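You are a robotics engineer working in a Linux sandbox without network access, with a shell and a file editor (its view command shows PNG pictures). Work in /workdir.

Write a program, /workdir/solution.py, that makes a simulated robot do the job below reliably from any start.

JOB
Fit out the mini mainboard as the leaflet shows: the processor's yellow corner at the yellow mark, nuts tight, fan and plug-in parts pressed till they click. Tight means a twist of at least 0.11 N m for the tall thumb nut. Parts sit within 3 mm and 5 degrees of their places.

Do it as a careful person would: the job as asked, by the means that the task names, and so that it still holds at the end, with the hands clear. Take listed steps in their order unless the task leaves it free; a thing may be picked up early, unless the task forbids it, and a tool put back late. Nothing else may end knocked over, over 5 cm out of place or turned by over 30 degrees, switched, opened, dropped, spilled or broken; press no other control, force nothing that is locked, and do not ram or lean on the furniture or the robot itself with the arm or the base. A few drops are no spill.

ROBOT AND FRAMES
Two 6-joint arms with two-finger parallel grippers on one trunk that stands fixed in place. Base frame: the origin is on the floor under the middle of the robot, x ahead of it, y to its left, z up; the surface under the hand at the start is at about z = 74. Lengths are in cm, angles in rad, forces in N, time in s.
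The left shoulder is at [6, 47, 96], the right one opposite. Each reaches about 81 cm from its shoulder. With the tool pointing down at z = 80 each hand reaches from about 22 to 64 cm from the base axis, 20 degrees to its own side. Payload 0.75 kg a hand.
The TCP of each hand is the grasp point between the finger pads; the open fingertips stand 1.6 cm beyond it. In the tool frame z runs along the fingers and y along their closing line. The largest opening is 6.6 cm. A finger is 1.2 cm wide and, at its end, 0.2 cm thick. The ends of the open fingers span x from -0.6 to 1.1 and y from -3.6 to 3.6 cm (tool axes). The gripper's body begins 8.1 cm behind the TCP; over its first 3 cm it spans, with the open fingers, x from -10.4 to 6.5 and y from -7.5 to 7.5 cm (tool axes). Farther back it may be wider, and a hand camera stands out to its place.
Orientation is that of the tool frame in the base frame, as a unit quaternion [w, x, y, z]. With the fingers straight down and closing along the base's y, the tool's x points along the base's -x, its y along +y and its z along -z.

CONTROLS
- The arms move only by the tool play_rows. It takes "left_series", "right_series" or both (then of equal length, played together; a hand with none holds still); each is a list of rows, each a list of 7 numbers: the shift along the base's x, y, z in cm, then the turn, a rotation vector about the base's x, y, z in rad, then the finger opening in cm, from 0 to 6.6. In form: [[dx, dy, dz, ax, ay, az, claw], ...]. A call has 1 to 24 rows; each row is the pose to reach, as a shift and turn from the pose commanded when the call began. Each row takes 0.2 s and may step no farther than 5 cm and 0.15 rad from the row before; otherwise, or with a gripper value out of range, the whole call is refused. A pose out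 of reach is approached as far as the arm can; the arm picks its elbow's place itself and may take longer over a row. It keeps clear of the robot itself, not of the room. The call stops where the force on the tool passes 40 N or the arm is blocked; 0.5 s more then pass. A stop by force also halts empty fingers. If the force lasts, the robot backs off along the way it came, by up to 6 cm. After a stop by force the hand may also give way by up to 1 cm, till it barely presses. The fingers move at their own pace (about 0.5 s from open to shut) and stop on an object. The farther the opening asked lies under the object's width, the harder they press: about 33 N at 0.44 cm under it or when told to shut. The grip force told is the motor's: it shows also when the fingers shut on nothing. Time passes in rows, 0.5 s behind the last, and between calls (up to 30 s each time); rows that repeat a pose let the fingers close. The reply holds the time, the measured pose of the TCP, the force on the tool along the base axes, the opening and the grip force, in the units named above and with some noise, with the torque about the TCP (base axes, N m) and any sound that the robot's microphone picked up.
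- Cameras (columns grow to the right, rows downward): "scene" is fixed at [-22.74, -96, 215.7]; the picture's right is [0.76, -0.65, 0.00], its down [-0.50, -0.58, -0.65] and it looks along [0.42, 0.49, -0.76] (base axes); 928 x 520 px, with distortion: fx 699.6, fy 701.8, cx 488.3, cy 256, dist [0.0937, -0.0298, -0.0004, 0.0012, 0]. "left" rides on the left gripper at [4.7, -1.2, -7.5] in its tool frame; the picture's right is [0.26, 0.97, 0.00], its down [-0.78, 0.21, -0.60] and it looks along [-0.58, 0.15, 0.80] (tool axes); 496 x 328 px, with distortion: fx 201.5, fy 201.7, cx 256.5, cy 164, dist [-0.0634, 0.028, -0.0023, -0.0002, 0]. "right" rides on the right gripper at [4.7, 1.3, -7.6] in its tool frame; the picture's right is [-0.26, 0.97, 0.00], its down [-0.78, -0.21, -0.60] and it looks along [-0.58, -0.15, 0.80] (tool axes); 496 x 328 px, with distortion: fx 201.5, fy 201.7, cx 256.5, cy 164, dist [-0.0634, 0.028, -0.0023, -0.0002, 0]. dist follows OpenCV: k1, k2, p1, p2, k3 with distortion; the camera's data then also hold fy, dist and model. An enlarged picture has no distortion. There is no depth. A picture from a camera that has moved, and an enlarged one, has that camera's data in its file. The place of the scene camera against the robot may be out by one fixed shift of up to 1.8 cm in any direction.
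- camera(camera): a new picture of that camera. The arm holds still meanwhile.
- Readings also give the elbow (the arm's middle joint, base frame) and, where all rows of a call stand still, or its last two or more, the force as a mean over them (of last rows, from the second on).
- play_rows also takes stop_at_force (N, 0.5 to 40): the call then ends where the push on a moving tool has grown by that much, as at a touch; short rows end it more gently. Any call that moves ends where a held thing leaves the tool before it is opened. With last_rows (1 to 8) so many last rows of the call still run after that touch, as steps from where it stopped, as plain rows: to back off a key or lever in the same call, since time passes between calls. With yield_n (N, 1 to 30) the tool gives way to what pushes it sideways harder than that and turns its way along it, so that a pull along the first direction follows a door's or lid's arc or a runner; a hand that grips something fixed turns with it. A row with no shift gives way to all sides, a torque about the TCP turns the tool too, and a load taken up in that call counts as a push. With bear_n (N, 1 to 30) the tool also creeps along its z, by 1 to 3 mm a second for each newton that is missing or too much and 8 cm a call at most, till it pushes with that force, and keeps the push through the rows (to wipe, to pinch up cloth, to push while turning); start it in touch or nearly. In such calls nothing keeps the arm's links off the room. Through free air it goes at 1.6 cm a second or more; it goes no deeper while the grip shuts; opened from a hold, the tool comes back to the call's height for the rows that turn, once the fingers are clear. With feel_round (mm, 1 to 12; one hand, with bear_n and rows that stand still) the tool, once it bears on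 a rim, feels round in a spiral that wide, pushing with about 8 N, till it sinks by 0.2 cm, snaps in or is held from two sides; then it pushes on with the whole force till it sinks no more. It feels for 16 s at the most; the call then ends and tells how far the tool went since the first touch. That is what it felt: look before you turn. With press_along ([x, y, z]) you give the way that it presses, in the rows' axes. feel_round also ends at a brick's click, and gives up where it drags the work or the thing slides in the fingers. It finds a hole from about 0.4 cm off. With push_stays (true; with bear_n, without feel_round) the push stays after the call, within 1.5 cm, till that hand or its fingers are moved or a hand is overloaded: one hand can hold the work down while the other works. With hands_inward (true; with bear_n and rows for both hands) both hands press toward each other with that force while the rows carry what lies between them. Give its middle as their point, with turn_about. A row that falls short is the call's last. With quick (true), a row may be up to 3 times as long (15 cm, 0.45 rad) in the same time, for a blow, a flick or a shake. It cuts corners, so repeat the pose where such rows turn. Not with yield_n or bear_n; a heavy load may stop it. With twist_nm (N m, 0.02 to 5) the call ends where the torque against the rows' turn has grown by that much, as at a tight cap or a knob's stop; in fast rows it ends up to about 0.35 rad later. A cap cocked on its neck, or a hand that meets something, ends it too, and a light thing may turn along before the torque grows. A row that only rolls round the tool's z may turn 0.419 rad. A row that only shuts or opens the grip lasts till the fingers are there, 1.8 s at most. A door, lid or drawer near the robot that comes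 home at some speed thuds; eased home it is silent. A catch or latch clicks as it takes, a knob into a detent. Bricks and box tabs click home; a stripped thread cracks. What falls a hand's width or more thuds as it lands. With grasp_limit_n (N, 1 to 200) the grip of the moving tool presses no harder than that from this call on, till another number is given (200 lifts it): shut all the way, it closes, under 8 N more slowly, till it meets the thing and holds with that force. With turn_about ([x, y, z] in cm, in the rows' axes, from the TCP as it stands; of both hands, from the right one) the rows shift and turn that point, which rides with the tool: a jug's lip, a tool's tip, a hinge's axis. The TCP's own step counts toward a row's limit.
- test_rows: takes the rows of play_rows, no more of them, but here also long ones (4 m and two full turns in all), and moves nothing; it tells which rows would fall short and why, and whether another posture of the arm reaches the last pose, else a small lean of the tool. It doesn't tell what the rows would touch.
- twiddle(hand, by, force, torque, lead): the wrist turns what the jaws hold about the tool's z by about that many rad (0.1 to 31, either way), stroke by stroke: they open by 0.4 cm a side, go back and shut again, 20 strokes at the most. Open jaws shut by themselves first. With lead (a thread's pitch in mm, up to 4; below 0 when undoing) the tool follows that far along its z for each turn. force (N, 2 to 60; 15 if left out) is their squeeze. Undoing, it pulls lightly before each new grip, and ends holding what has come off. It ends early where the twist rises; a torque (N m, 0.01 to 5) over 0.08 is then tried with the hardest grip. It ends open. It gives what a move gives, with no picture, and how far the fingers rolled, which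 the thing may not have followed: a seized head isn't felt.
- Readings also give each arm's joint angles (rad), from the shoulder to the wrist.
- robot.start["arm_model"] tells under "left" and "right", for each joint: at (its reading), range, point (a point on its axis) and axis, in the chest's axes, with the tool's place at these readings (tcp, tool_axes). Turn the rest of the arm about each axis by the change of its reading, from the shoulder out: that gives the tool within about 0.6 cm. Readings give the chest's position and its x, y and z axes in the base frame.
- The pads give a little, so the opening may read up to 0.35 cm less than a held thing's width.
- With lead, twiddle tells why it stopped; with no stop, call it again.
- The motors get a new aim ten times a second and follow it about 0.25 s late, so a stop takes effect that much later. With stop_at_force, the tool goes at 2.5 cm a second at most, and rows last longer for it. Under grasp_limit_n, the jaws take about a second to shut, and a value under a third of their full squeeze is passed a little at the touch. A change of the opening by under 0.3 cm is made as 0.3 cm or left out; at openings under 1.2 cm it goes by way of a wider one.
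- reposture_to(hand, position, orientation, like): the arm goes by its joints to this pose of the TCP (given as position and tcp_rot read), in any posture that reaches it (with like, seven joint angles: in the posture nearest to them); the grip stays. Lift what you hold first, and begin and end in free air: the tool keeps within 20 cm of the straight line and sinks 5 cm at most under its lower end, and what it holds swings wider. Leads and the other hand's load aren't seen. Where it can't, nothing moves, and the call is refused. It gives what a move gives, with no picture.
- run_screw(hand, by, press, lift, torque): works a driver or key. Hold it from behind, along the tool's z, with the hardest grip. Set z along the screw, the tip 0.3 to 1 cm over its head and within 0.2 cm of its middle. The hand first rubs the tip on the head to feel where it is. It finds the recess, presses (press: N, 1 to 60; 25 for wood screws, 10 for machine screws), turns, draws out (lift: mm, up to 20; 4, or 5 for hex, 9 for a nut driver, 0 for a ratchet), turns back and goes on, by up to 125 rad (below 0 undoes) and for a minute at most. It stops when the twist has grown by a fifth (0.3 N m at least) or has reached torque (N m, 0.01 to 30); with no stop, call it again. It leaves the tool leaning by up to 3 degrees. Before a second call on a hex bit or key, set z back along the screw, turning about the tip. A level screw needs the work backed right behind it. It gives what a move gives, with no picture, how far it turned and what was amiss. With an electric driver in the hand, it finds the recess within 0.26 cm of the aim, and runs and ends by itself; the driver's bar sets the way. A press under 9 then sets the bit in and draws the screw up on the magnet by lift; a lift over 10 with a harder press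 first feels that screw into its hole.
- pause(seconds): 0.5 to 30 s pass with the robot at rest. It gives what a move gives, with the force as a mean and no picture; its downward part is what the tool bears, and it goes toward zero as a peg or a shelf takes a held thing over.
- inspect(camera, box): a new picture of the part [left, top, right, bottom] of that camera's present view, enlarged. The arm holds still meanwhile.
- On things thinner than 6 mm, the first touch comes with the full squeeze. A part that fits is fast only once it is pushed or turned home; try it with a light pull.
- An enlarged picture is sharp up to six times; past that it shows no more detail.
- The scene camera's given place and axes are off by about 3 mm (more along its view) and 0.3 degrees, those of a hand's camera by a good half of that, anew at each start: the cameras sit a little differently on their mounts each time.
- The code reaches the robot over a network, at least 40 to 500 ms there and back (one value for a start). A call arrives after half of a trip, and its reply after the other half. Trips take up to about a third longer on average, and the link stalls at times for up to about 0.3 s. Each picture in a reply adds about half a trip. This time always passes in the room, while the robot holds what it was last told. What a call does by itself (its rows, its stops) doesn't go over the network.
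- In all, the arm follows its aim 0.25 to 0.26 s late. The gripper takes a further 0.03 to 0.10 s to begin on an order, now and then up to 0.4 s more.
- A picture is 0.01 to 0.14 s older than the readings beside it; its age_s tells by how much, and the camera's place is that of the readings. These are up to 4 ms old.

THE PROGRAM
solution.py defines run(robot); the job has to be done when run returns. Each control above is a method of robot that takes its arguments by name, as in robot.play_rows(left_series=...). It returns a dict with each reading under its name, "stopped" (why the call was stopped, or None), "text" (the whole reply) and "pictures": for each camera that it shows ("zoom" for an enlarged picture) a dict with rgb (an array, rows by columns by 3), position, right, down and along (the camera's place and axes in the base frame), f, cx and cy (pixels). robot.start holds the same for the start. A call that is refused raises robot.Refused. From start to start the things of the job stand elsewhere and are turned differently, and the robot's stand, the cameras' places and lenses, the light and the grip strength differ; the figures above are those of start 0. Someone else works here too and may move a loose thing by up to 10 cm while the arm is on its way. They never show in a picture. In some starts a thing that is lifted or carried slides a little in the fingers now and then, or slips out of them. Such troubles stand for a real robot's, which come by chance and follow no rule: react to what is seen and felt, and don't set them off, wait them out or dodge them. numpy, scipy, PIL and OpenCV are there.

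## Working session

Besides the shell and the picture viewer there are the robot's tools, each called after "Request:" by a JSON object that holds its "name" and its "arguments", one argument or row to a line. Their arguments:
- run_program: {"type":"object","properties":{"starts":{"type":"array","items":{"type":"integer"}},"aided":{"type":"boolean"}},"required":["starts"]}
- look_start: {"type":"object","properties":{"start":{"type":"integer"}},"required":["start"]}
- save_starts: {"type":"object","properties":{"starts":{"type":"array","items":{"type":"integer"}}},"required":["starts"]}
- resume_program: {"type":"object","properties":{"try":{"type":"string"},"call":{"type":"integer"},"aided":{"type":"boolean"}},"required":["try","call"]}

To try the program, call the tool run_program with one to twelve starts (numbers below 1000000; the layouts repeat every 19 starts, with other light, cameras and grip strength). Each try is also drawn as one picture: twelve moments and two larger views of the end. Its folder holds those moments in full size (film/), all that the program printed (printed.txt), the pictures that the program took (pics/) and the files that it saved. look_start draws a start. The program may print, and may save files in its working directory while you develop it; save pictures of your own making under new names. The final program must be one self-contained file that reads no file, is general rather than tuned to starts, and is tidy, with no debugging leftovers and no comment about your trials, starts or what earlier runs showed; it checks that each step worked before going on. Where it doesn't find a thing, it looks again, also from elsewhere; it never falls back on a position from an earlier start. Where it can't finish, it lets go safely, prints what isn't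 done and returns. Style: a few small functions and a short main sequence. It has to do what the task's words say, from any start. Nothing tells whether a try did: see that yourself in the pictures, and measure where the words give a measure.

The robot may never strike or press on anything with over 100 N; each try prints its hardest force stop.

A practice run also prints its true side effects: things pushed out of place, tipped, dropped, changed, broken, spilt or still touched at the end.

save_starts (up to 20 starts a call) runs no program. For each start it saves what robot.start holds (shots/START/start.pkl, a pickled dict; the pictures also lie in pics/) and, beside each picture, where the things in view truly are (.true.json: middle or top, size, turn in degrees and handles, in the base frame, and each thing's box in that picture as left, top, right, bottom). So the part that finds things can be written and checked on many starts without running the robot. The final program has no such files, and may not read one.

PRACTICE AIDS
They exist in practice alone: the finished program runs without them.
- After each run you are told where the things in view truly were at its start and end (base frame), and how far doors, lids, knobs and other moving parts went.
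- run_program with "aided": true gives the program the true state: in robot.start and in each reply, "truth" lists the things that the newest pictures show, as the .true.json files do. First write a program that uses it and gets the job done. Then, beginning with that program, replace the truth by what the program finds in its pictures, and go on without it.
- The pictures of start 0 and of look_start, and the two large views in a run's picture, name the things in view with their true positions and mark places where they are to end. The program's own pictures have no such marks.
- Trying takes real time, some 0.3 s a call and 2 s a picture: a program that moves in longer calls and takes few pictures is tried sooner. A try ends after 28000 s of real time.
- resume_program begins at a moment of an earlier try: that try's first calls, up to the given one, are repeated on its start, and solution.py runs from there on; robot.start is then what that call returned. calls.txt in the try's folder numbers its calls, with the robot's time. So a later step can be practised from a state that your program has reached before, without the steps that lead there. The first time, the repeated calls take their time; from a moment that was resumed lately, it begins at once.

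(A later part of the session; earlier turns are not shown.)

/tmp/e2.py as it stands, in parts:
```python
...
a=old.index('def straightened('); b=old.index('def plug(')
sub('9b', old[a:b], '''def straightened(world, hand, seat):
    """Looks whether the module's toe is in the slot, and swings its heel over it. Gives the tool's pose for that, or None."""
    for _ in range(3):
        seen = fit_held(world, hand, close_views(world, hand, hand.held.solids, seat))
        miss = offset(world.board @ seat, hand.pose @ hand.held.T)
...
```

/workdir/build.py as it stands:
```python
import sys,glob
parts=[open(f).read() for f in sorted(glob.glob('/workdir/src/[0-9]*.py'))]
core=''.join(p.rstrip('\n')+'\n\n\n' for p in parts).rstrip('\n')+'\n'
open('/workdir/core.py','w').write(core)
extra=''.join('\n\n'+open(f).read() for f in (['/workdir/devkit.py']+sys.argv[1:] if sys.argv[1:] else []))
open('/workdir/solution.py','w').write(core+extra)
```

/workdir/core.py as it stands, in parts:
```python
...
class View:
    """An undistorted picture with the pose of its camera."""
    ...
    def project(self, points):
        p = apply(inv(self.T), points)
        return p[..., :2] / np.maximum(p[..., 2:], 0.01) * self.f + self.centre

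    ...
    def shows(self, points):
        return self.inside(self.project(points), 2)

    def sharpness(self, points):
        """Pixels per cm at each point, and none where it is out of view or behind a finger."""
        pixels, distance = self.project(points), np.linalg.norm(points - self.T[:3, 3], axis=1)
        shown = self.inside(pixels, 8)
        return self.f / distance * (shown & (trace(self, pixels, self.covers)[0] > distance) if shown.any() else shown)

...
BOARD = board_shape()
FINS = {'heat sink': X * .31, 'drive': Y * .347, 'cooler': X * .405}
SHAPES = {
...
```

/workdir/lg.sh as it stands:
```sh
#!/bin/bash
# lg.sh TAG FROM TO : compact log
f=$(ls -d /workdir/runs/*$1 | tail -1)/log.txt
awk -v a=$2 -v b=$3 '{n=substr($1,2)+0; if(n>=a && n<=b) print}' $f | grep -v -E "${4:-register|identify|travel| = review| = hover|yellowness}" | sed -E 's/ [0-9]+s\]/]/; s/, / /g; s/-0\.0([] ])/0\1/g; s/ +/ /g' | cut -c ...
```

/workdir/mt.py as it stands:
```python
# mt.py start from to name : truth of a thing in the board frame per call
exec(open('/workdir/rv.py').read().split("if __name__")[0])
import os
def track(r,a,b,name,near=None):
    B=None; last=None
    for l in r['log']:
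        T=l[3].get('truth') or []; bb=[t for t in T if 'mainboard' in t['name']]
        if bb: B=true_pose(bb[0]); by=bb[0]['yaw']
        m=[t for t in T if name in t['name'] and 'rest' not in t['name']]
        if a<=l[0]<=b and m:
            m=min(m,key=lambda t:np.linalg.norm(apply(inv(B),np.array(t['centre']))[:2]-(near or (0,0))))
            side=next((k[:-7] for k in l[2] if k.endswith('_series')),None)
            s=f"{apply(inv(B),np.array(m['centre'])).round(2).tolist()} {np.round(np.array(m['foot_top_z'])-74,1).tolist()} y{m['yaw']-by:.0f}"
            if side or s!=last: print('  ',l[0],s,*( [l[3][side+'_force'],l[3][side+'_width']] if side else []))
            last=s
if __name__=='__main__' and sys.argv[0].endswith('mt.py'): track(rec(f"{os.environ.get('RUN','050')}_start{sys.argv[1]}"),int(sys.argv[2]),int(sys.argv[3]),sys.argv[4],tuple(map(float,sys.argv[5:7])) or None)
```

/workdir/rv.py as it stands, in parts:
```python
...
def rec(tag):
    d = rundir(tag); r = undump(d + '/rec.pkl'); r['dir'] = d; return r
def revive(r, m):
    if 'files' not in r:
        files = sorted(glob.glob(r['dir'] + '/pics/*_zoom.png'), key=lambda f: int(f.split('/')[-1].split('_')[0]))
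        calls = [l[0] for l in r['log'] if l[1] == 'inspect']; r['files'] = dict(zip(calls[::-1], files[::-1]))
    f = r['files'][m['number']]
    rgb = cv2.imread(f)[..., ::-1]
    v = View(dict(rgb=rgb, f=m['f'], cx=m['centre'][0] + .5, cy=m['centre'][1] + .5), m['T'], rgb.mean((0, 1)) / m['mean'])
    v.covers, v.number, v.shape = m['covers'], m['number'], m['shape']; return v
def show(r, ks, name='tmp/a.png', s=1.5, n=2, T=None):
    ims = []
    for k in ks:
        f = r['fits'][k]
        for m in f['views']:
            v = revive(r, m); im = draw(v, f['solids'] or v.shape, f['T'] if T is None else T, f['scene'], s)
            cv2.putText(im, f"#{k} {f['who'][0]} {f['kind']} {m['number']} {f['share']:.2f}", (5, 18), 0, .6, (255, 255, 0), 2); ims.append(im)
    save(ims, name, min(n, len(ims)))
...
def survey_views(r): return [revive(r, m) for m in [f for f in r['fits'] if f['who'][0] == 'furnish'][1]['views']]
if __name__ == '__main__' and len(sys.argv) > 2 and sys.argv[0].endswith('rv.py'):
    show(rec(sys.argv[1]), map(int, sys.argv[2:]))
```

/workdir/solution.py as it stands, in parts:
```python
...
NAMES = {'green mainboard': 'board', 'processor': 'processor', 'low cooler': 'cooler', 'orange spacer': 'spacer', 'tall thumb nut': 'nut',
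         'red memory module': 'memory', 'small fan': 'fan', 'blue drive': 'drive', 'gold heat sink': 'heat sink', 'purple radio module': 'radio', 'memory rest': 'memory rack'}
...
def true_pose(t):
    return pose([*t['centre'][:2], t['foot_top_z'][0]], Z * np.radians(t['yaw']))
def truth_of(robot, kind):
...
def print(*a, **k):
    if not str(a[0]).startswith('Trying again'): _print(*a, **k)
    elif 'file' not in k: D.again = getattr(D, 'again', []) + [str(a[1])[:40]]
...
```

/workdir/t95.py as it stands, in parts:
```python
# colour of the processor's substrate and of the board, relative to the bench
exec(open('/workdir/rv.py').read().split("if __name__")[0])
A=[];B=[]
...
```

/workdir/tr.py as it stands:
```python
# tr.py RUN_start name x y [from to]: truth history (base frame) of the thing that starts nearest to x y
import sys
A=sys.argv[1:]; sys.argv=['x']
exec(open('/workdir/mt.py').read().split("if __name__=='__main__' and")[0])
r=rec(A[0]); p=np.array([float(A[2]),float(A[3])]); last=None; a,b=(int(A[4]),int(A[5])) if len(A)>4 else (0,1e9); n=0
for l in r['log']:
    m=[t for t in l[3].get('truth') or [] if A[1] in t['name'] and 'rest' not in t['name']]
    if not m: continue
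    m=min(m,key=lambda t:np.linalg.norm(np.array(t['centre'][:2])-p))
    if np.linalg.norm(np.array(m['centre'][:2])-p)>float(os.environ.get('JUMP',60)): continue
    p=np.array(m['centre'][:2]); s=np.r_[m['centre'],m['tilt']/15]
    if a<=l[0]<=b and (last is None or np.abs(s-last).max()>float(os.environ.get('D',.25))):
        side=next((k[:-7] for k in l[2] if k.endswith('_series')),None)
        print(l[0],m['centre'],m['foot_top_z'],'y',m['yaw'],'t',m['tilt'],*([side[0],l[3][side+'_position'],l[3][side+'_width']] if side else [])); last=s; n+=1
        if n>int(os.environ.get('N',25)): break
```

```bash
cd /workdir; cat > t99.py <<'E'
exec(open('/workdir/rv.py').read().split("if __name__")[0])
ims=[]
for s,name in ((2,'drive'),(25,'drive'),(29,'drive'),(30,'heat sink')):
    r=rec(f'070_start{s}')
    tr=[x for l in r['log'] if 125<l[0]<190 for x in l[3].get('truth',[]) if NAMES.get(x['name'])==name]
    t=tr[-1]; print(s,{k:t[k] for k in ('centre','foot_top_z','yaw','tilt')})
    c=np.array(t['centre'])
    vs={m['number']:m for f in r['fits'] for m in f['views'] if m['number']>125}
    cand=[]
    for n,m in vs.items():
        v=View(dict(rgb=np.ones((328,496,3),np.uint8)*100,f=m['f'],cx=m['centre'][0]+.5,cy=m['centre'][1]+.5),m['T'],np.ones(3))
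        if v.shows(c[None]).all(): cand.append((v.sharpness(c[None])[0],n))
    cand.sort(reverse=True)
    pick=[cand[0][1],[n for _,n in cand if n<186][0]]
    for n in pick:
        v=revive(r,vs[n]); p=v.project(c[None])[0].astype(int)
        im=cv2.imread(r['files'][n]); im=cv2.copyMakeBorder(im,100,100,100,100,0); im=im[p[1]+10:p[1]+190,p[0]+10:p[0]+190]
        im=cv2.resize(im,None,fx=2.2,fy=2.2,interpolation=cv2.INTER_CUBIC); cv2.putText(im,f'{s} {n}',(5,18),0,.6,(0,255,255),2); ims.append(im)
cv2.imwrite('tmp/a.png',np.vstack([np.hstack(ims[0::2]),np.hstack(ims[1::2])]))
E
python3 build.py >/dev/null; ls -la core.py solution.py; python3 t99.py
```

```text
-rw-r--r-- 1 agent agent 99054 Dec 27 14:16 core.py
-rw-r--r-- 1 agent agent 99054 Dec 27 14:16 solution.py
2 {'centre': [47.7, 9.6, 76.4], 'foot_top_z': [75.8, 77.0], 'yaw': -16.0, 'tilt': 180}
25 {'centre': [37.9, 5.9, 76.3], 'foot_top_z': [75.3, 77.3], 'yaw': -113.0, 'tilt': 171}
29 {'centre': [26.0, -45.5, 74.6], 'foot_top_z': [74.0, 75.2], 'yaw': 11.0, 'tilt': 0}
30 {'centre': [45.6, -5.6, 76.4], 'foot_top_z': [75.4, 77.4], 'yaw': 112.0, 'tilt': 172}
```

View /workdir/tmp/a.png

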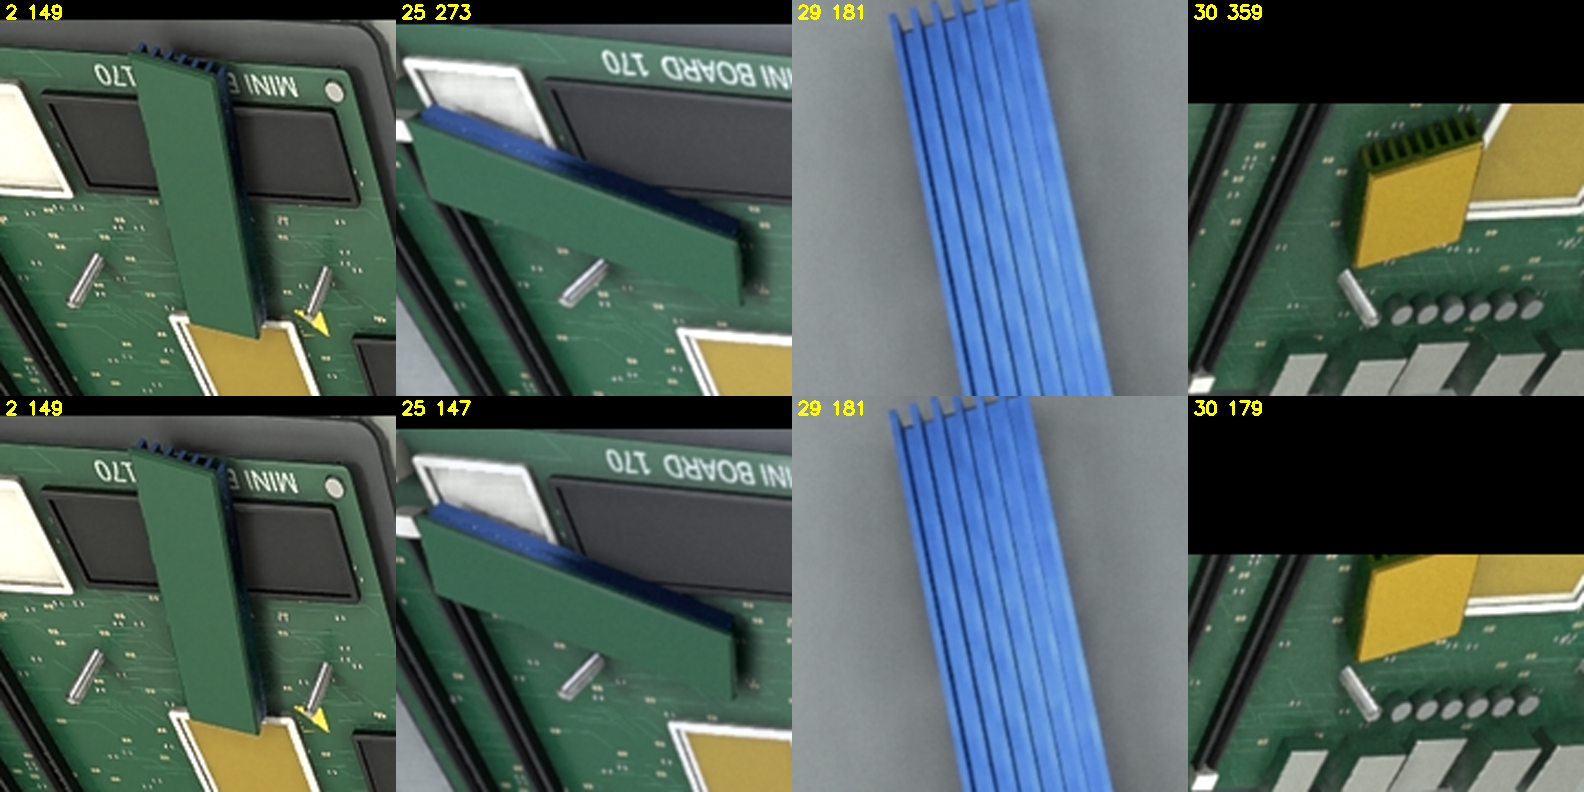

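```bash
cd /workdir; ./lg.sh 070_start29 95 250 "register|travel|yellowness" | head -70; python3 tr.py 070_start29 drive 40 0
```

```text
[112] fit#28 furnish leaflet [61 66 71 76 81 88 93 98 103 108] share 0.89 moved [-0.65 1.05 0.0] [0.0 0.0 0.2]
[112] fit#29 furnish leaflet [61 62 63 64 66 67 68 69 71 72 73 74 76 77 78 79 81 82 83 84 88 89 90 91 93 94 95 96 98 99 100 101 103 104 105 106 108 109 110 111] share 0.6
[112] stock memory<34.24 -26.63 74.56 y90 t0> memory<34.20 -30.89 74.53 y90 t0> peg rack<46.92 -34.06 74.07 y1 t0> memory rack<34.42 -28.80 73.99 y90 t0> drive<26.83 -45.
[112] fetch drive
[112] hover drive
[114] grip right 5.2 -> 5.24 0.2
[114] review right drive
[115] fit#31 fit_about drive [115] share 0.18 moved [0.06 0.28 -0.05] [0.0 0.0 0.0]
[115] fit#32 fit_about drive [115] share 0.13 moved [-0.79 0.33 0.2] [0 0.0 -0.1]
[115] fit#33 fit_about drive [115] share 0.15 moved [0.08 -0.7 0.0] [0.0 0 0.2]
[115] fit#34 fit_about drive [115] share 0.11 moved [0.5 0.15 -0.15] [0.0 0.0 -0.2]
[115] fit#35 fit_about drive [115] share 0.19 moved [0 1.26 -0.13] [0.0 0 0.4]
[116] fit#36 fit_loose drive [115 116] share 0.34 moved [-0.04 -0.06 0.02] [-4.5 1.5 -0.4]
[116] fit#37 by_fins drive [115 116] share 0.29 moved [0.01 0.0 0.0] [0 0.1 0.1]
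[116] fit#38 by_fins drive [115 116] share 0.24 moved [0.01 0.0 0.01] [-0.1 0.1 0.1]
[116] fit#39 fit_loose drive [115 116] share 0.25 moved [-0.07 -0.1 0.0] [0.1 0 0.0]
[116] !! review Setback the drive isn't where it was seen
[116] withdraw 
[117] push [0.0 0.0 0.0] moved [0.04 0.08 0.1] read [-1.0 0.0 0.2] 
[118] grip left 2.16 -> 2.14 0.0
[119] push [0.0 0.0 0.0] moved [0.01 0.04 0.12] read [-1.7 -0.4 -0.5] 
[120] grip right 6.14 -> 6.12 0.1
[123] survey 
[124] grip left 1.2 -> 1.26 0.1
[151] grip right 1.2 -> 1.22 0.0
[177] stock memory<34.17 -26.64 74.55 y90 t0> memory<34.18 -30.87 74.53 y90 t0> peg rack<46.90 -34.03 74.11 y1 t0> memory rack<34.41 -28.76 73.97 y90 t0> drive<26.83 -45.
[177] fetch drive
[177] hover drive
[179] grip right 5.2 -> 5.2 0.0
[179] review right drive
[180] fit#51 fit_about drive [180] share 0.21 moved [0.0 0.14 -0.12] [0.0 0 0.2]
[180] fit#52 fit_about drive [180] share 0.19 moved [-0.81 0.2 0.18] [0.0 0.0 0.0]
[180] fit#53 fit_about drive [180] share 0.18 moved [0.07 -0.83 -0.01] [0.0 0 0.1]
[180] fit#54 fit_about drive [180] share 0.17 moved [0.4 0.01 -0.19] [0.0 0.0 -0.4]
[180] fit#55 fit_about drive [180] share 0.23 moved [-0.05 1.12 -0.2] [0.0 0 0.1]
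[181] fit#56 fit_loose drive [180 181] share 0.33 moved [-0.04 -0.09 0.0] [-5.7 0.4 -0.4]
[181] fit#57 by_fins drive [180 181] share 0.33 moved [0.03 0.03 -0.01] [-0.1 0.2 0.2]
[181] fit#58 by_fins drive [180 181] share 0.27 moved [0.05 0.02 0] [-0.2 0.2 -0.1]
[181] fit#59 fit_loose drive [180 181] share 0.31 moved [-0.16 0.25 0] [0.1 0.0 -0.1]
[181] !! review Setback the drive isn't where it was seen
[181] withdraw 
[182] push [0.0 0.0 0.0] moved [0.0 -0.04 -0.06] read [-0.3 1.3 -1.1] 
[183] grip left 2.16 -> 2.14 0.1
[184] push [0.0 0.0 0.0] moved [-0.05 0.02 0.06] read [-1.8 -0.2 -1.1] 
[185] grip right 6.1 -> 6.12 0.0
[188] survey 
[189] grip left 1.2 -> 1.26 0.2
[216] grip right 1.2 -> 1.19 0.0
[242] stock memory<34.19 -26.65 74.56 y90 t0> peg rack<46.86 -34.00 74.08 y1 t0> drive<26.80 -45.52 74.08 y12 t1> radio<39.44 -39.96 74.06 y81 t1> fan<27.08 23.79 73.84 y
[242] fetch drive
[242] hover drive
[244] grip right 5.2 -> 5.2 0.2
[244] review right drive
[245] fit#71 fit_about drive [245] share 0.33 moved [0.03 0.21 -0.12] [0.0 0 0.1]
[245] fit#72 fit_about drive [245] share 0.24 moved [-0.18 0.37 -0.1] [0 0.0 -0.2]
[245] fit#73 fit_about drive [245] share 0.32 moved [0.09 -0.77 -0.02] [0.0 0 0.0]
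[245] fit#74 fit_about drive [245] share 0.27 moved [0.27 0.04 -0.19] [0 0.0 -0.3]
[245] fit#75 fit_about drive [245] share 0.34 moved [-0.01 1.19 -0.18] [0.0 0 0.3]
[246] fit#76 fit_loose drive [245 246] share 0.31 moved [-0.04 -0.08 0] [-4.6 -0.2 -0.3]
[246] fit#77 by_fins drive [245 246] share 0.36 moved [0.04 0.04 -0.01] [-0.1 0.2 0.3]
[246] fit#78 by_fins drive [245 246] share 0.30 moved [0.04 0.04 0] [-0.2 0.3 0.3]
[246] fit#79 fit_loose drive [245 246] share 0.30 moved [-0.16 0.23 0] [0.1 0.0 -0.2]
[246] !! review Setback the drive isn't where it was seen
[246] withdraw 
[247] push [0.0 0.0 0.0] moved [0.02 0.1 0.05] read [0.1 0.9 0.8] 
[248] grip left 2.16 -> 2.14 0.0
[249] push [0.0 0.0 0.0] moved [0.02 0.06 0.08] read [-2.3 0.0 -0.9] 
[250] grip right 6.1 -> 6.09 0.1
1 [26.0, -45.5, 74.6] [74.0, 75.2] y 11.0 t 0
```

```bash
cd /workdir; cat src/2_vision.py
```

```text
class View:
    """An undistorted picture with the pose of its camera."""

    def __init__(self, picture, T, white=(150, 150, 150)):
        self.rgb = picture['rgb'].astype(np.float32) / np.float32(white)
        self.glare = picture['rgb'].min(2) > 238
        self.f, self.centre = picture['f'], np.array([picture['cx'], picture['cy']]) - 0.5
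        self.size = np.array(self.rgb.shape[1::-1])
        self.T, self.place, self.covers = T, tuple(np.rint(T[:3, 3])), []

    def project(self, points):
        p = apply(inv(self.T), points)
        return p[..., :2] / np.maximum(p[..., 2:], 0.01) * self.f + self.centre

    def rays(self, pixels):
        return unit(np.c_[(pixels - self.centre) / self.f, np.ones(len(pixels))]) @ self.T[:3, :3].T

    def inside(self, pixels, margin=0):
        return ((pixels >= margin) & (pixels <= self.size - 1 - margin)).all(-1)

    def shows(self, points):
        return self.inside(self.project(points), 2)

    def sharpness(self, points):
        """Pixels per cm at each point, and none where it is out of view or behind a finger."""
        pixels, distance = self.project(points), np.linalg.norm(points - self.T[:3, 3], axis=1)
        shown = self.inside(pixels, 8)
        return self.f / distance * (shown & (trace(self, pixels, self.covers)[0] > distance) if shown.any() else shown)

    def colours(self, pixels):
        return cv2.remap(self.rgb, pixels.astype(np.float32), None, cv2.INTER_LINEAR, borderMode=cv2.BORDER_REPLICATE)


def trace(view, pixels, scene):
    """Distance, expected colour (nan if unknown) and surface normal along the pixels' rays."""
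    rays = view.rays(pixels)
    far = np.full(len(rays), np.inf)
    colour, normal = np.full((len(rays), 3), np.nan), np.zeros((len(rays), 3))
    for solids, T in scene:
        eye, ways = apply(inv(T), view.T[:3, 3]), rays @ T[:3, :3]
        for solid in solids:
            to = solid.middle - eye
            near = np.flatnonzero((ways @ to) ** 2 > to @ to - solid.radius ** 2)
            if not len(near):
                continue
            slope = ways[near] @ solid.planes[:, :3].T
            t = -(solid.planes[:, :3] @ eye + solid.planes[:, 3]) / (slope + 1e-12)
            entry = np.where(slope < 0, t, -np.inf)
            face, first = entry.argmax(1), entry.max(1)
            hit = (first > 0) & (first < np.where(slope < 0, np.inf, t).min(1)) & (first < far[near])
            near, faces = near[hit], solid.planes[face[hit], :3] @ T[:3, :3].T
            far[near], normal[near] = first[hit], faces
            colour[near] = shade(solid, faces)
    return far, colour, normal


def shade(solid, normals):
    if solid.colour is None:
        return np.nan
    top = np.clip(normals[:, 2:], 0, 1)
    side = 0.7 * np.array(solid.colour) if solid.sides is None else np.array(solid.sides)
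    return np.where(top > 0.95, solid.colour, top * solid.colour + (1 - top) * side)


def outline(view, solids, T, scene):
    """Points on the visible edges of a thing, their normals in the picture and the colours on both sides."""
    eye = apply(inv(T), view.T[:3, 3])
    rows = []
    for k, solid in enumerate(solids):
        a, b = solid.corners[solid.ends.T]
        facing = np.einsum('eij,ej->ei', solid.faces, eye - a) > 0
        sharp = (solid.faces[:, 0] * solid.faces[:, 1]).sum(1) < 0.6
        shown = np.flatnonzero((facing[:, 0] != facing[:, 1]) | facing.all(1) & sharp)
        step = 4 * np.linalg.norm(eye - solid.middle) / view.f
        count = np.ceil(np.linalg.norm(b - a, axis=1)[shown] / step).astype(int)
        edge = np.repeat(shown, count)
        part = np.concatenate([(np.arange(n) + 0.5) / n for n in count] + [[]])[:, None]
        rows.append(np.c_[a[edge] + part * (b - a)[edge], unit(b - a)[edge], edge * 0 + k, solid.ends[edge], part])
    rows = np.vstack(rows)
    rows = rows[view.inside(view.project(apply(T, rows[:, :3])), 4)]
    points = apply(T, rows[:, :3])
    pixels = view.project(points)
    along = unit(view.project(apply(T, rows[:, :3] + 0.01 * rows[:, 3:6])) - pixels)
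    across = along[:, ::-1] * (1, -1)
    probes = pixels + np.array([-0.1, 0.1, -1.5, 1.5])[:, None, None] * across
    far, colour, normal = trace(view, probes.reshape(-1, 2), [(solids, T), *scene, *view.covers])
    far, colour, normal = far.reshape(4, -1), colour.reshape(4, -1, 3), normal.reshape(4, -1, 3)
    depth = np.linalg.norm(points - view.T[:3, 3], axis=1)
    seen = np.abs(far[:2] - depth).min(0) < 0.03
    seen &= far[:2].min(0) > depth - 0.03
    clean = (np.abs(colour[:2] - colour[2:]).max((0, 2)) < 0.08)
    keep = seen & clean & (np.linalg.norm(colour[3] - colour[2], axis=1) > 0.1)
    return rows[keep], pixels[keep], across[keep], colour[2][keep], colour[3][keep]


def edge_scores(view, pixels, across, before, after, reach):
    """How well the picture matches each expected colour step, at shifts of -reach..reach pixels."""
    shifts = np.arange(-reach - 3, reach + 3.1, 0.5)
    lines = pixels[:, None] + shifts[:, None] * across[:, None]
    aside = across[:, None, ::-1] * (1, -1)
    line = sum(view.colours(lines + s * aside) for s in (-1.2, 0, 1.2)) / 3
    step = (after - before)[:, None]
    size = np.linalg.norm(step, axis=2)
    slope = ((line[:, 8:-4] - line[:, 4:-8]) * step).sum(2) / size
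    miss = mismatch(line[:, 1:-11], before[:, None], .9) + mismatch(line[:, 11:-1], after[:, None], .9)
    strength = np.maximum(slope, 0) / (0.3 * size + 0.05)
    return strength / (1 + strength) * 2 / (1 + miss) * view.inside(lines[:, 6:-6], 2), slope


def mismatch(seen, expected, shadow=.55):
    """Squared colour distance that forgives brightness more than hue, and darkness as far as `shadow` says."""
    d = np.log((seen + 0.15) / (expected + 0.15))
    light = d.mean(-1)
    return (light / np.where(light < 0, shadow, .55)) ** 2 + (((d - light[..., None]) / 0.35) ** 2).sum(-1)


def motion(view, T, points, across):
    """Pixels across each edge per unit of the thing's own shift and turn."""
    here = view.project(apply(T, points))
    return np.stack([((view.project(apply(nudged(T, d), points)) - here) * across).sum(1)
                     for d in np.eye(6) * 1e-4], 1) * 1e4


def peaks(score, slope, reach):
    """Sub-pixel places of the edges along each line, with their scores."""
    left, mid, right = slope[:, :-2], slope[:, 1:-1], slope[:, 2:]
    top = (mid > left) & (mid >= right)
    place = np.arange(-reach + 0.5, reach, 0.5) + 0.25 * (right - left) / np.where(top, 2 * mid - left - right, 1)
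    return np.where(top, place, 0), np.where(top, score[:, 1:-1], 0)


def scale(view, T, rows):
    """Pixels per cm at the edge points."""
    return view.f / np.linalg.norm(apply(T, rows[:, :3]) - view.T[:3, 3], axis=1)


def reliance(view, T, rows, across):
    """Weights of edge points. Those on one side of one solid share their error, so they share one vote."""
    group = rows[:, 6].astype(int) * 4 + np.rint(np.arctan2(*across.T) * 4 / np.pi).astype(int) % 4
    return 2 / (np.bincount(group)[group] + 12) / (.4 ** 2 + (.012 * scale(view, T, rows)) ** 2)


def fit(solids, start, spread, views, scene=(), rounds=4):
    """Fits a thing's pose to its edges. `spread` (6 x n) spans the doubt about `start`, in its own axes.

    Gives the pose and the share of its edges that were found."""
    spread = np.diag(spread) if np.ndim(spread) == 1 else spread
    n = spread.shape[1]
    state, share = np.zeros(n), 0
    for turn in range(rounds):
        T = nudged(start, spread @ state)
        edges = [(view, *outline(view, solids or view.shape, T, scene)) for view in views]
        edges = [e for e in edges if len(e[1])]
        if sum(len(e[1]) for e in edges) < 12:
            return T, 0
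        J = np.vstack([motion(view, T, rows[:, :3], across) for view, rows, _, across, *_ in edges]) @ spread
        trust = np.concatenate([reliance(view, T, rows, across) for view, rows, _, across, *_ in edges])
        slack = np.concatenate([np.maximum(.02 * scale(view, T, rows), 1) for view, rows, *_ in edges])[:, None]
        width = 0.35 ** turn
        reach = int(np.clip(3 * width * np.percentile(np.linalg.norm(J, axis=1), 80), 2 + 2 * slack.max(), 60))
        score, slope = map(np.vstack, zip(*[edge_scores(e[0], *e[2:], reach) for e in edges]))
        move = search(score, J, trust, state, width, reach) if turn < rounds - 1 else np.zeros(n)
        place, worth = peaks(score, slope, reach)
        for tolerance in (3, 2, 1.5, 1.5, 1.2, 1.2):
            miss = place - (J @ move)[:, None]
            weight = worth / (1 + (miss / tolerance / slack) ** 2) ** 2
            chosen = np.arange(len(J)), weight.argmax(1)
            weight, miss = weight[chosen] * trust, miss[chosen]
            move += np.linalg.solve(J.T @ (J * weight[:, None]) + np.eye(n), J.T @ (weight * miss) - state - move)
        state = state + move
        share = np.average((np.abs(miss) < 1.5 * slack[:, 0]) & (worth[chosen] > 0.25), weights=trust)
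    return nudged(start, spread @ state), share


def best(tries):
    return max(tries, key=lambda attempt: attempt[1])


def fit_about(solids, start, spread, views, scene, shifts):
    """Fits a thing from where it is thought to be and, if that finds too few of its edges, from shifted places too."""
    first = fit(solids, start, spread, views, scene, 5)
    others = [fit(solids, shifted(start, by), spread, views, scene, 5) for by in shifts if first[1] < .7]
    return best([first, *(other for other in others if other[1] > first[1] + .05)])


def search(score, J, trust, state, width, reach):
    """The move that lays most edge points on matching steps, by ever narrower random sampling."""
    chance = np.random.default_rng(0)
    some = chance.choice(len(J), 300, p=trust / trust.sum())
    score, J = score[some], J[some]
    score = cv2.dilate(score.astype(np.float32), np.ones((1, 3)))
    moves = chance.normal(size=(1500, len(state))) * width
    moves[0] = 0
    for blur in (reach / 6, reach / 12, reach / 24, 0.3):
        soft = cv2.GaussianBlur(score, (0, 1), 2 * max(blur, 0.3), borderType=cv2.BORDER_CONSTANT)
        columns = np.clip(np.rint((moves @ J.T + reach) * 2).astype(int), 0, score.shape[1] - 1)
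        worth = soft[np.arange(len(J)), columns].mean(1)
        worth *= 1 - 0.008 * ((state + moves) ** 2).sum(1)
        elite = moves[np.argsort(-worth)[:30]]
        sharpness = J.T @ J / len(J) / max(blur, 0.5) ** 2 + np.eye(len(state)) * 4 / width ** 2
        jumps = chance.normal(size=(900, len(state))) @ np.linalg.cholesky(np.linalg.inv(sharpness)).T
        moves = np.vstack([elite, np.repeat(elite, 30, 0) + jumps])
    return elite[0]
```

```bash
cd /workdir; python3 rv.py 070_start29 31 36 51 39; sed -n 1,173p src/4_hand.py
```

```text
SHOULDERS = {'left': np.array([6, 47, 96.]), 'right': np.array([6, -47, 96.])}
UPPER_ARM, FOREARM, WRIST = np.array([5.955, 0, 30]), 30, 19.98
STIFFNESS = np.array([200, 200, 235, 45, 105, 25])  # N m / rad
JOINT_RANGE = (-3, -1.8, .3, -3, -1.8, -3), (3, 1.215, 3.1, 3, 2.19, 3)
OPEN, FULL_SQUEEZE, LIGHT_SQUEEZE = 6.6, 200, 13


def forward(side, q):
    """Tool poses for one or many sets of six joint angles."""
    R = spin(Z, q[..., 0]) @ spin(Y, q[..., 1])
    elbow = SHOULDERS[side] + R @ UPPER_ARM
    R = R @ spin(Y, q[..., 2] - np.pi / 2)
    T = np.zeros(q.shape[:-1] + (4, 4)) + np.eye(4)
    T[..., :3, :3] = R @ spin(X, q[..., 3]) @ spin(Y, q[..., 4]) @ spin(X, q[..., 5]) @ spin(Y, np.pi / 2)
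    T[..., :3, 3] = elbow + FOREARM * R[..., 0] + WRIST * T[..., :3, 2]
    return T


def inverse(side, T):
    """Joint angles for one or many tool poses."""
    x, y, z = (T[..., :3, 3] - WRIST * T[..., :3, 2] - SHOULDERS[side]).T
    out, upper, crook = np.hypot(x, y), np.linalg.norm(UPPER_ARM), np.arctan2(UPPER_ARM[0], UPPER_ARM[2])
    bend = np.arccos(np.clip((out ** 2 + z ** 2 - upper ** 2 - FOREARM ** 2) / (2 * upper * FOREARM), -1, 1))
    swing = np.arctan2(y, x)
    lift = np.arctan2(out, z) - np.arctan2(FOREARM * np.sin(bend), upper + FOREARM * np.cos(bend)) - crook
    M = spin(Y, np.pi / 2 - lift - bend - crook) @ spin(Z, -swing) @ T[..., :3, :3] @ spin(Y, -np.pi / 2)
    return np.stack([swing, lift, bend + crook, np.arctan2(M[..., 1, 0], -M[..., 2, 0]),
                     np.arccos(np.clip(M[..., 0, 0], -1, 1)), np.arctan2(M[..., 0, 1], M[..., 0, 2])], -1)


def lag(q, way):
    """How far the soft joints rest behind their command, after moving in the given directions."""
    load, lean = np.sin(q[1] + .196), np.cos(q[1] + q[2] + q[4] - np.pi / 2)
    return (way * np.array([5, 6.3 + 10.4 * load, 8, 3, 1.7, 5]) - (0, 7.1 + 19.6 * load, 10, 0, 6 * lean, 0)) / 1000


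def upright(at, yaw=0., lean=0.):
    """A tool pose that points down and leans towards the direction `yaw`."""
    return pose(at, spin(Z, yaw) @ spin(Y, np.pi - lean))


def camera_pose(picture):
    axes = np.array([picture['right'], picture['down'], picture['along']]).T
    return pose(picture['position'], Rotation.from_matrix(axes).as_matrix())


class Hand:
    """One arm with its gripper and camera. Poses are true ones; `offsets` leads from the motors' readings to them."""

    def __init__(self, robot, side):
        self.robot, self.side, self.sign = robot, side, np.sign(SHOULDERS[side][1])
        self.offsets, self.trim, self.white = np.zeros(6), np.zeros(6), np.full(3, 150.)
        self.opening, self.held, self.heard = OPEN, None, False
        self.note(robot.start)
        self.lens = robot.start['pictures'][side]
        self.given_mount = self.mount = inv(self.read) @ camera_pose(self.lens)
        self.aim, self.wanted = self.read, self.q
        self.home = upright([27, 38 * self.sign, 102], 0, .2)

    def note(self, reply):
        w, x, y, z = reply[self.side + '_tcp_rot']
        self.read = pose(reply[self.side + '_position'], Rotation.from_quat([x, y, z, w]).as_matrix())
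        self.q, self.width, self.reply = inverse(self.side, self.read), reply[self.side + '_width'], reply
        self.heard |= any('heard' in line and ('snap' in line or 'click' in line) for line in reply['text'].split('\n'))

    def true(self, q):
        return forward(self.side, q + self.offsets)

    def joints(self, T):
        return inverse(self.side, T) - self.offsets

    def command(self, q):
        """The pose to ask for these joint angles, kept within their range: the robot would replace any other by one of its own."""
        return forward(self.side, np.clip(q, *JOINT_RANGE))

    def bearing(self, point):
        return np.arctan2(*(point - SHOULDERS[self.side])[1::-1])

    @property
    def pose(self):
        return self.true(self.q)

    def send(self, aims, quick=False, **options):
        """Commands the poses one after the other, with rows between them where they lie too far apart."""
        steps = []
        for old, new in zip([self.aim, *aims], aims):
            d = offset(old, new)
            n = int(max(np.linalg.norm(d[:3]) / 4.7, np.linalg.norm(d[3:]) / (.4 if quick else .145))) + 1
            steps += [nudged(old, d * k / n) for k in range(1, n + 1)]
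        for first in range(0, len(steps), 24):
            rows = [[*(T[:3, 3] - self.aim[:3, 3]), *Rotation.from_matrix(T[:3, :3] @ self.aim[:3, :3].T).as_rotvec(),
                     self.opening] for T in steps[first:first + 24]]
            self.note(self.robot.play_rows(**{self.side + '_series': np.round(rows, 5).tolist()}, quick=quick, **options))
            self.aim = steps[first:first + 24][-1]
            if self.reply['stopped']:
                self.aim, self.wanted = self.read, self.q
                raise Setback(f"the {self.side} arm was stopped: {self.reply['stopped']}")

    def play(self, path, quick=False):
        """Follows joint angles, one set a row, and makes up for the joints' lag."""
        behind, self.wanted = [self.q, self.q, *path], path[-1]
        self.send([self.command(q + self.trim + lag(q, np.clip((q - old) / .003, -1, 1))) for q, old in zip(path, behind)], quick)

    def go(self, T, step=2.):
        """Moves the tool along a straight line."""
        start = self.true(self.wanted)
        d = offset(start, T)
        n = int(max(np.linalg.norm(d[:3]) / step, np.linalg.norm(d[3:]) / .09)) + 1
        self.play([self.joints(nudged(start, d * k / n)) for k in range(1, n + 1)])

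    def settle(self, T, tolerance):
        """Comes down on a pose, again if need be, till the sticking joints rest there. Gives the remaining miss."""
        for again in range(6):
            if again:
                self.trim = np.clip(self.trim + .4 * (self.wanted - self.q), -.025, .025)
                self.go(shifted(T, .8 * Z))
            self.go(T, .5)
            miss = self.pose[:3, 3] - T[:3, 3]
            if np.abs(miss).max() < tolerance + .025 * again:
                break
        return miss

    def bend(self, force):
        """How far the joints give way to a force on the tool."""
        return (self.true(self.q + np.eye(6) * 1e-5) - self.pose)[:, :3, 3] * 1e3 @ force / STIFFNESS

    def rub(self, force):
        """Adds a force to the present command, and then the opposite one, so that what is pressed down slides to and fro."""
        q, bend = inverse(self.side, self.aim), self.bend(force)
        self.send([self.command(q + bend * k / 3) for k in (1, 2, 3, 3, 1, 0, -1, -2, -3, -3, -1, 0, 1, 2, 0)])

    def push(self, force, T=None):
        """Commands the joints just so far past their rest, or past a pose near by, that the tool presses with this force."""
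        q = self.q if T is None else self.joints(T)
        aim = self.command(q + lag(q, np.clip((q - self.q) / .01, -1, 1)) + self.bend(force))
        self.send([nudged(self.aim, offset(self.aim, aim) / 2), aim, aim])
        self.wanted = self.q

    def swing(self, T):
        """Lets the robot move the arm by its joints; afterwards the commanded pose is known exactly."""
        q = self.joints(T)
        aim = self.command(q + lag(q, np.sign(q - self.q)))
        x, y, z, w = Rotation.from_matrix(aim[:3, :3]).as_quat()
        like = np.insert(q * ((-1, 1, 1, -1, 1, -1) if self.side == 'left' else 1), 2, 0)
        self.note(self.robot.reposture_to(hand=self.side, position=aim[:3, 3].tolist(), orientation=[w, x, y, z],
                                          like=like.tolist()))
        self.aim, self.wanted = aim, q

    def grip(self, opening, squeeze=FULL_SQUEEZE):
        if min(opening, OPEN) != self.opening:
            self.opening = float(min(opening, OPEN))
            self.send([self.aim] * 3, grasp_limit_n=squeeze)

    def look(self, points):
        """A view from the hand's camera, enlarged to frame the given points."""
        size = np.array(self.lens['rgb'].shape[1::-1])
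        p = apply(inv(self.pose @ self.mount), points)
        p = np.clip(p[:, :2] / np.maximum(p[:, 2:], .1), -1.3, 1.3)
        square = (p ** 2).sum(1, keepdims=True)
        p = p * (1 + self.lens['dist'][0] * square + self.lens['dist'][1] * square ** 2)
        p = p * self.lens['f'] + (self.lens['cx'], self.lens['cy'])
        span = np.clip((np.ptp(p, axis=0) / size).max() * 1.1, 1 / 6, 1)
        return self.snap(np.clip((p.min(0) + p.max(0)) / 2 / size - span / 2, 0, 1 - span), span)

    def snap(self, corner=(0, 0), span=1.):
        """A view of a part of the camera's field, given in fractions of it."""
        size = np.array(self.lens['rgb'].shape[1::-1])
        frame = [int(v) for v in (*size * corner, *size * np.add(corner, span))]
        picture = self.robot.inspect(camera=self.side, box=frame)['pictures']['zoom']
        self.q = inverse(self.side, camera_pose(picture) @ inv(self.given_mount))
        view = View(picture, self.pose @ self.mount, self.white)
        view.covers = [(finger_shape(self.width, .08, None), self.pose)]
        return view
```

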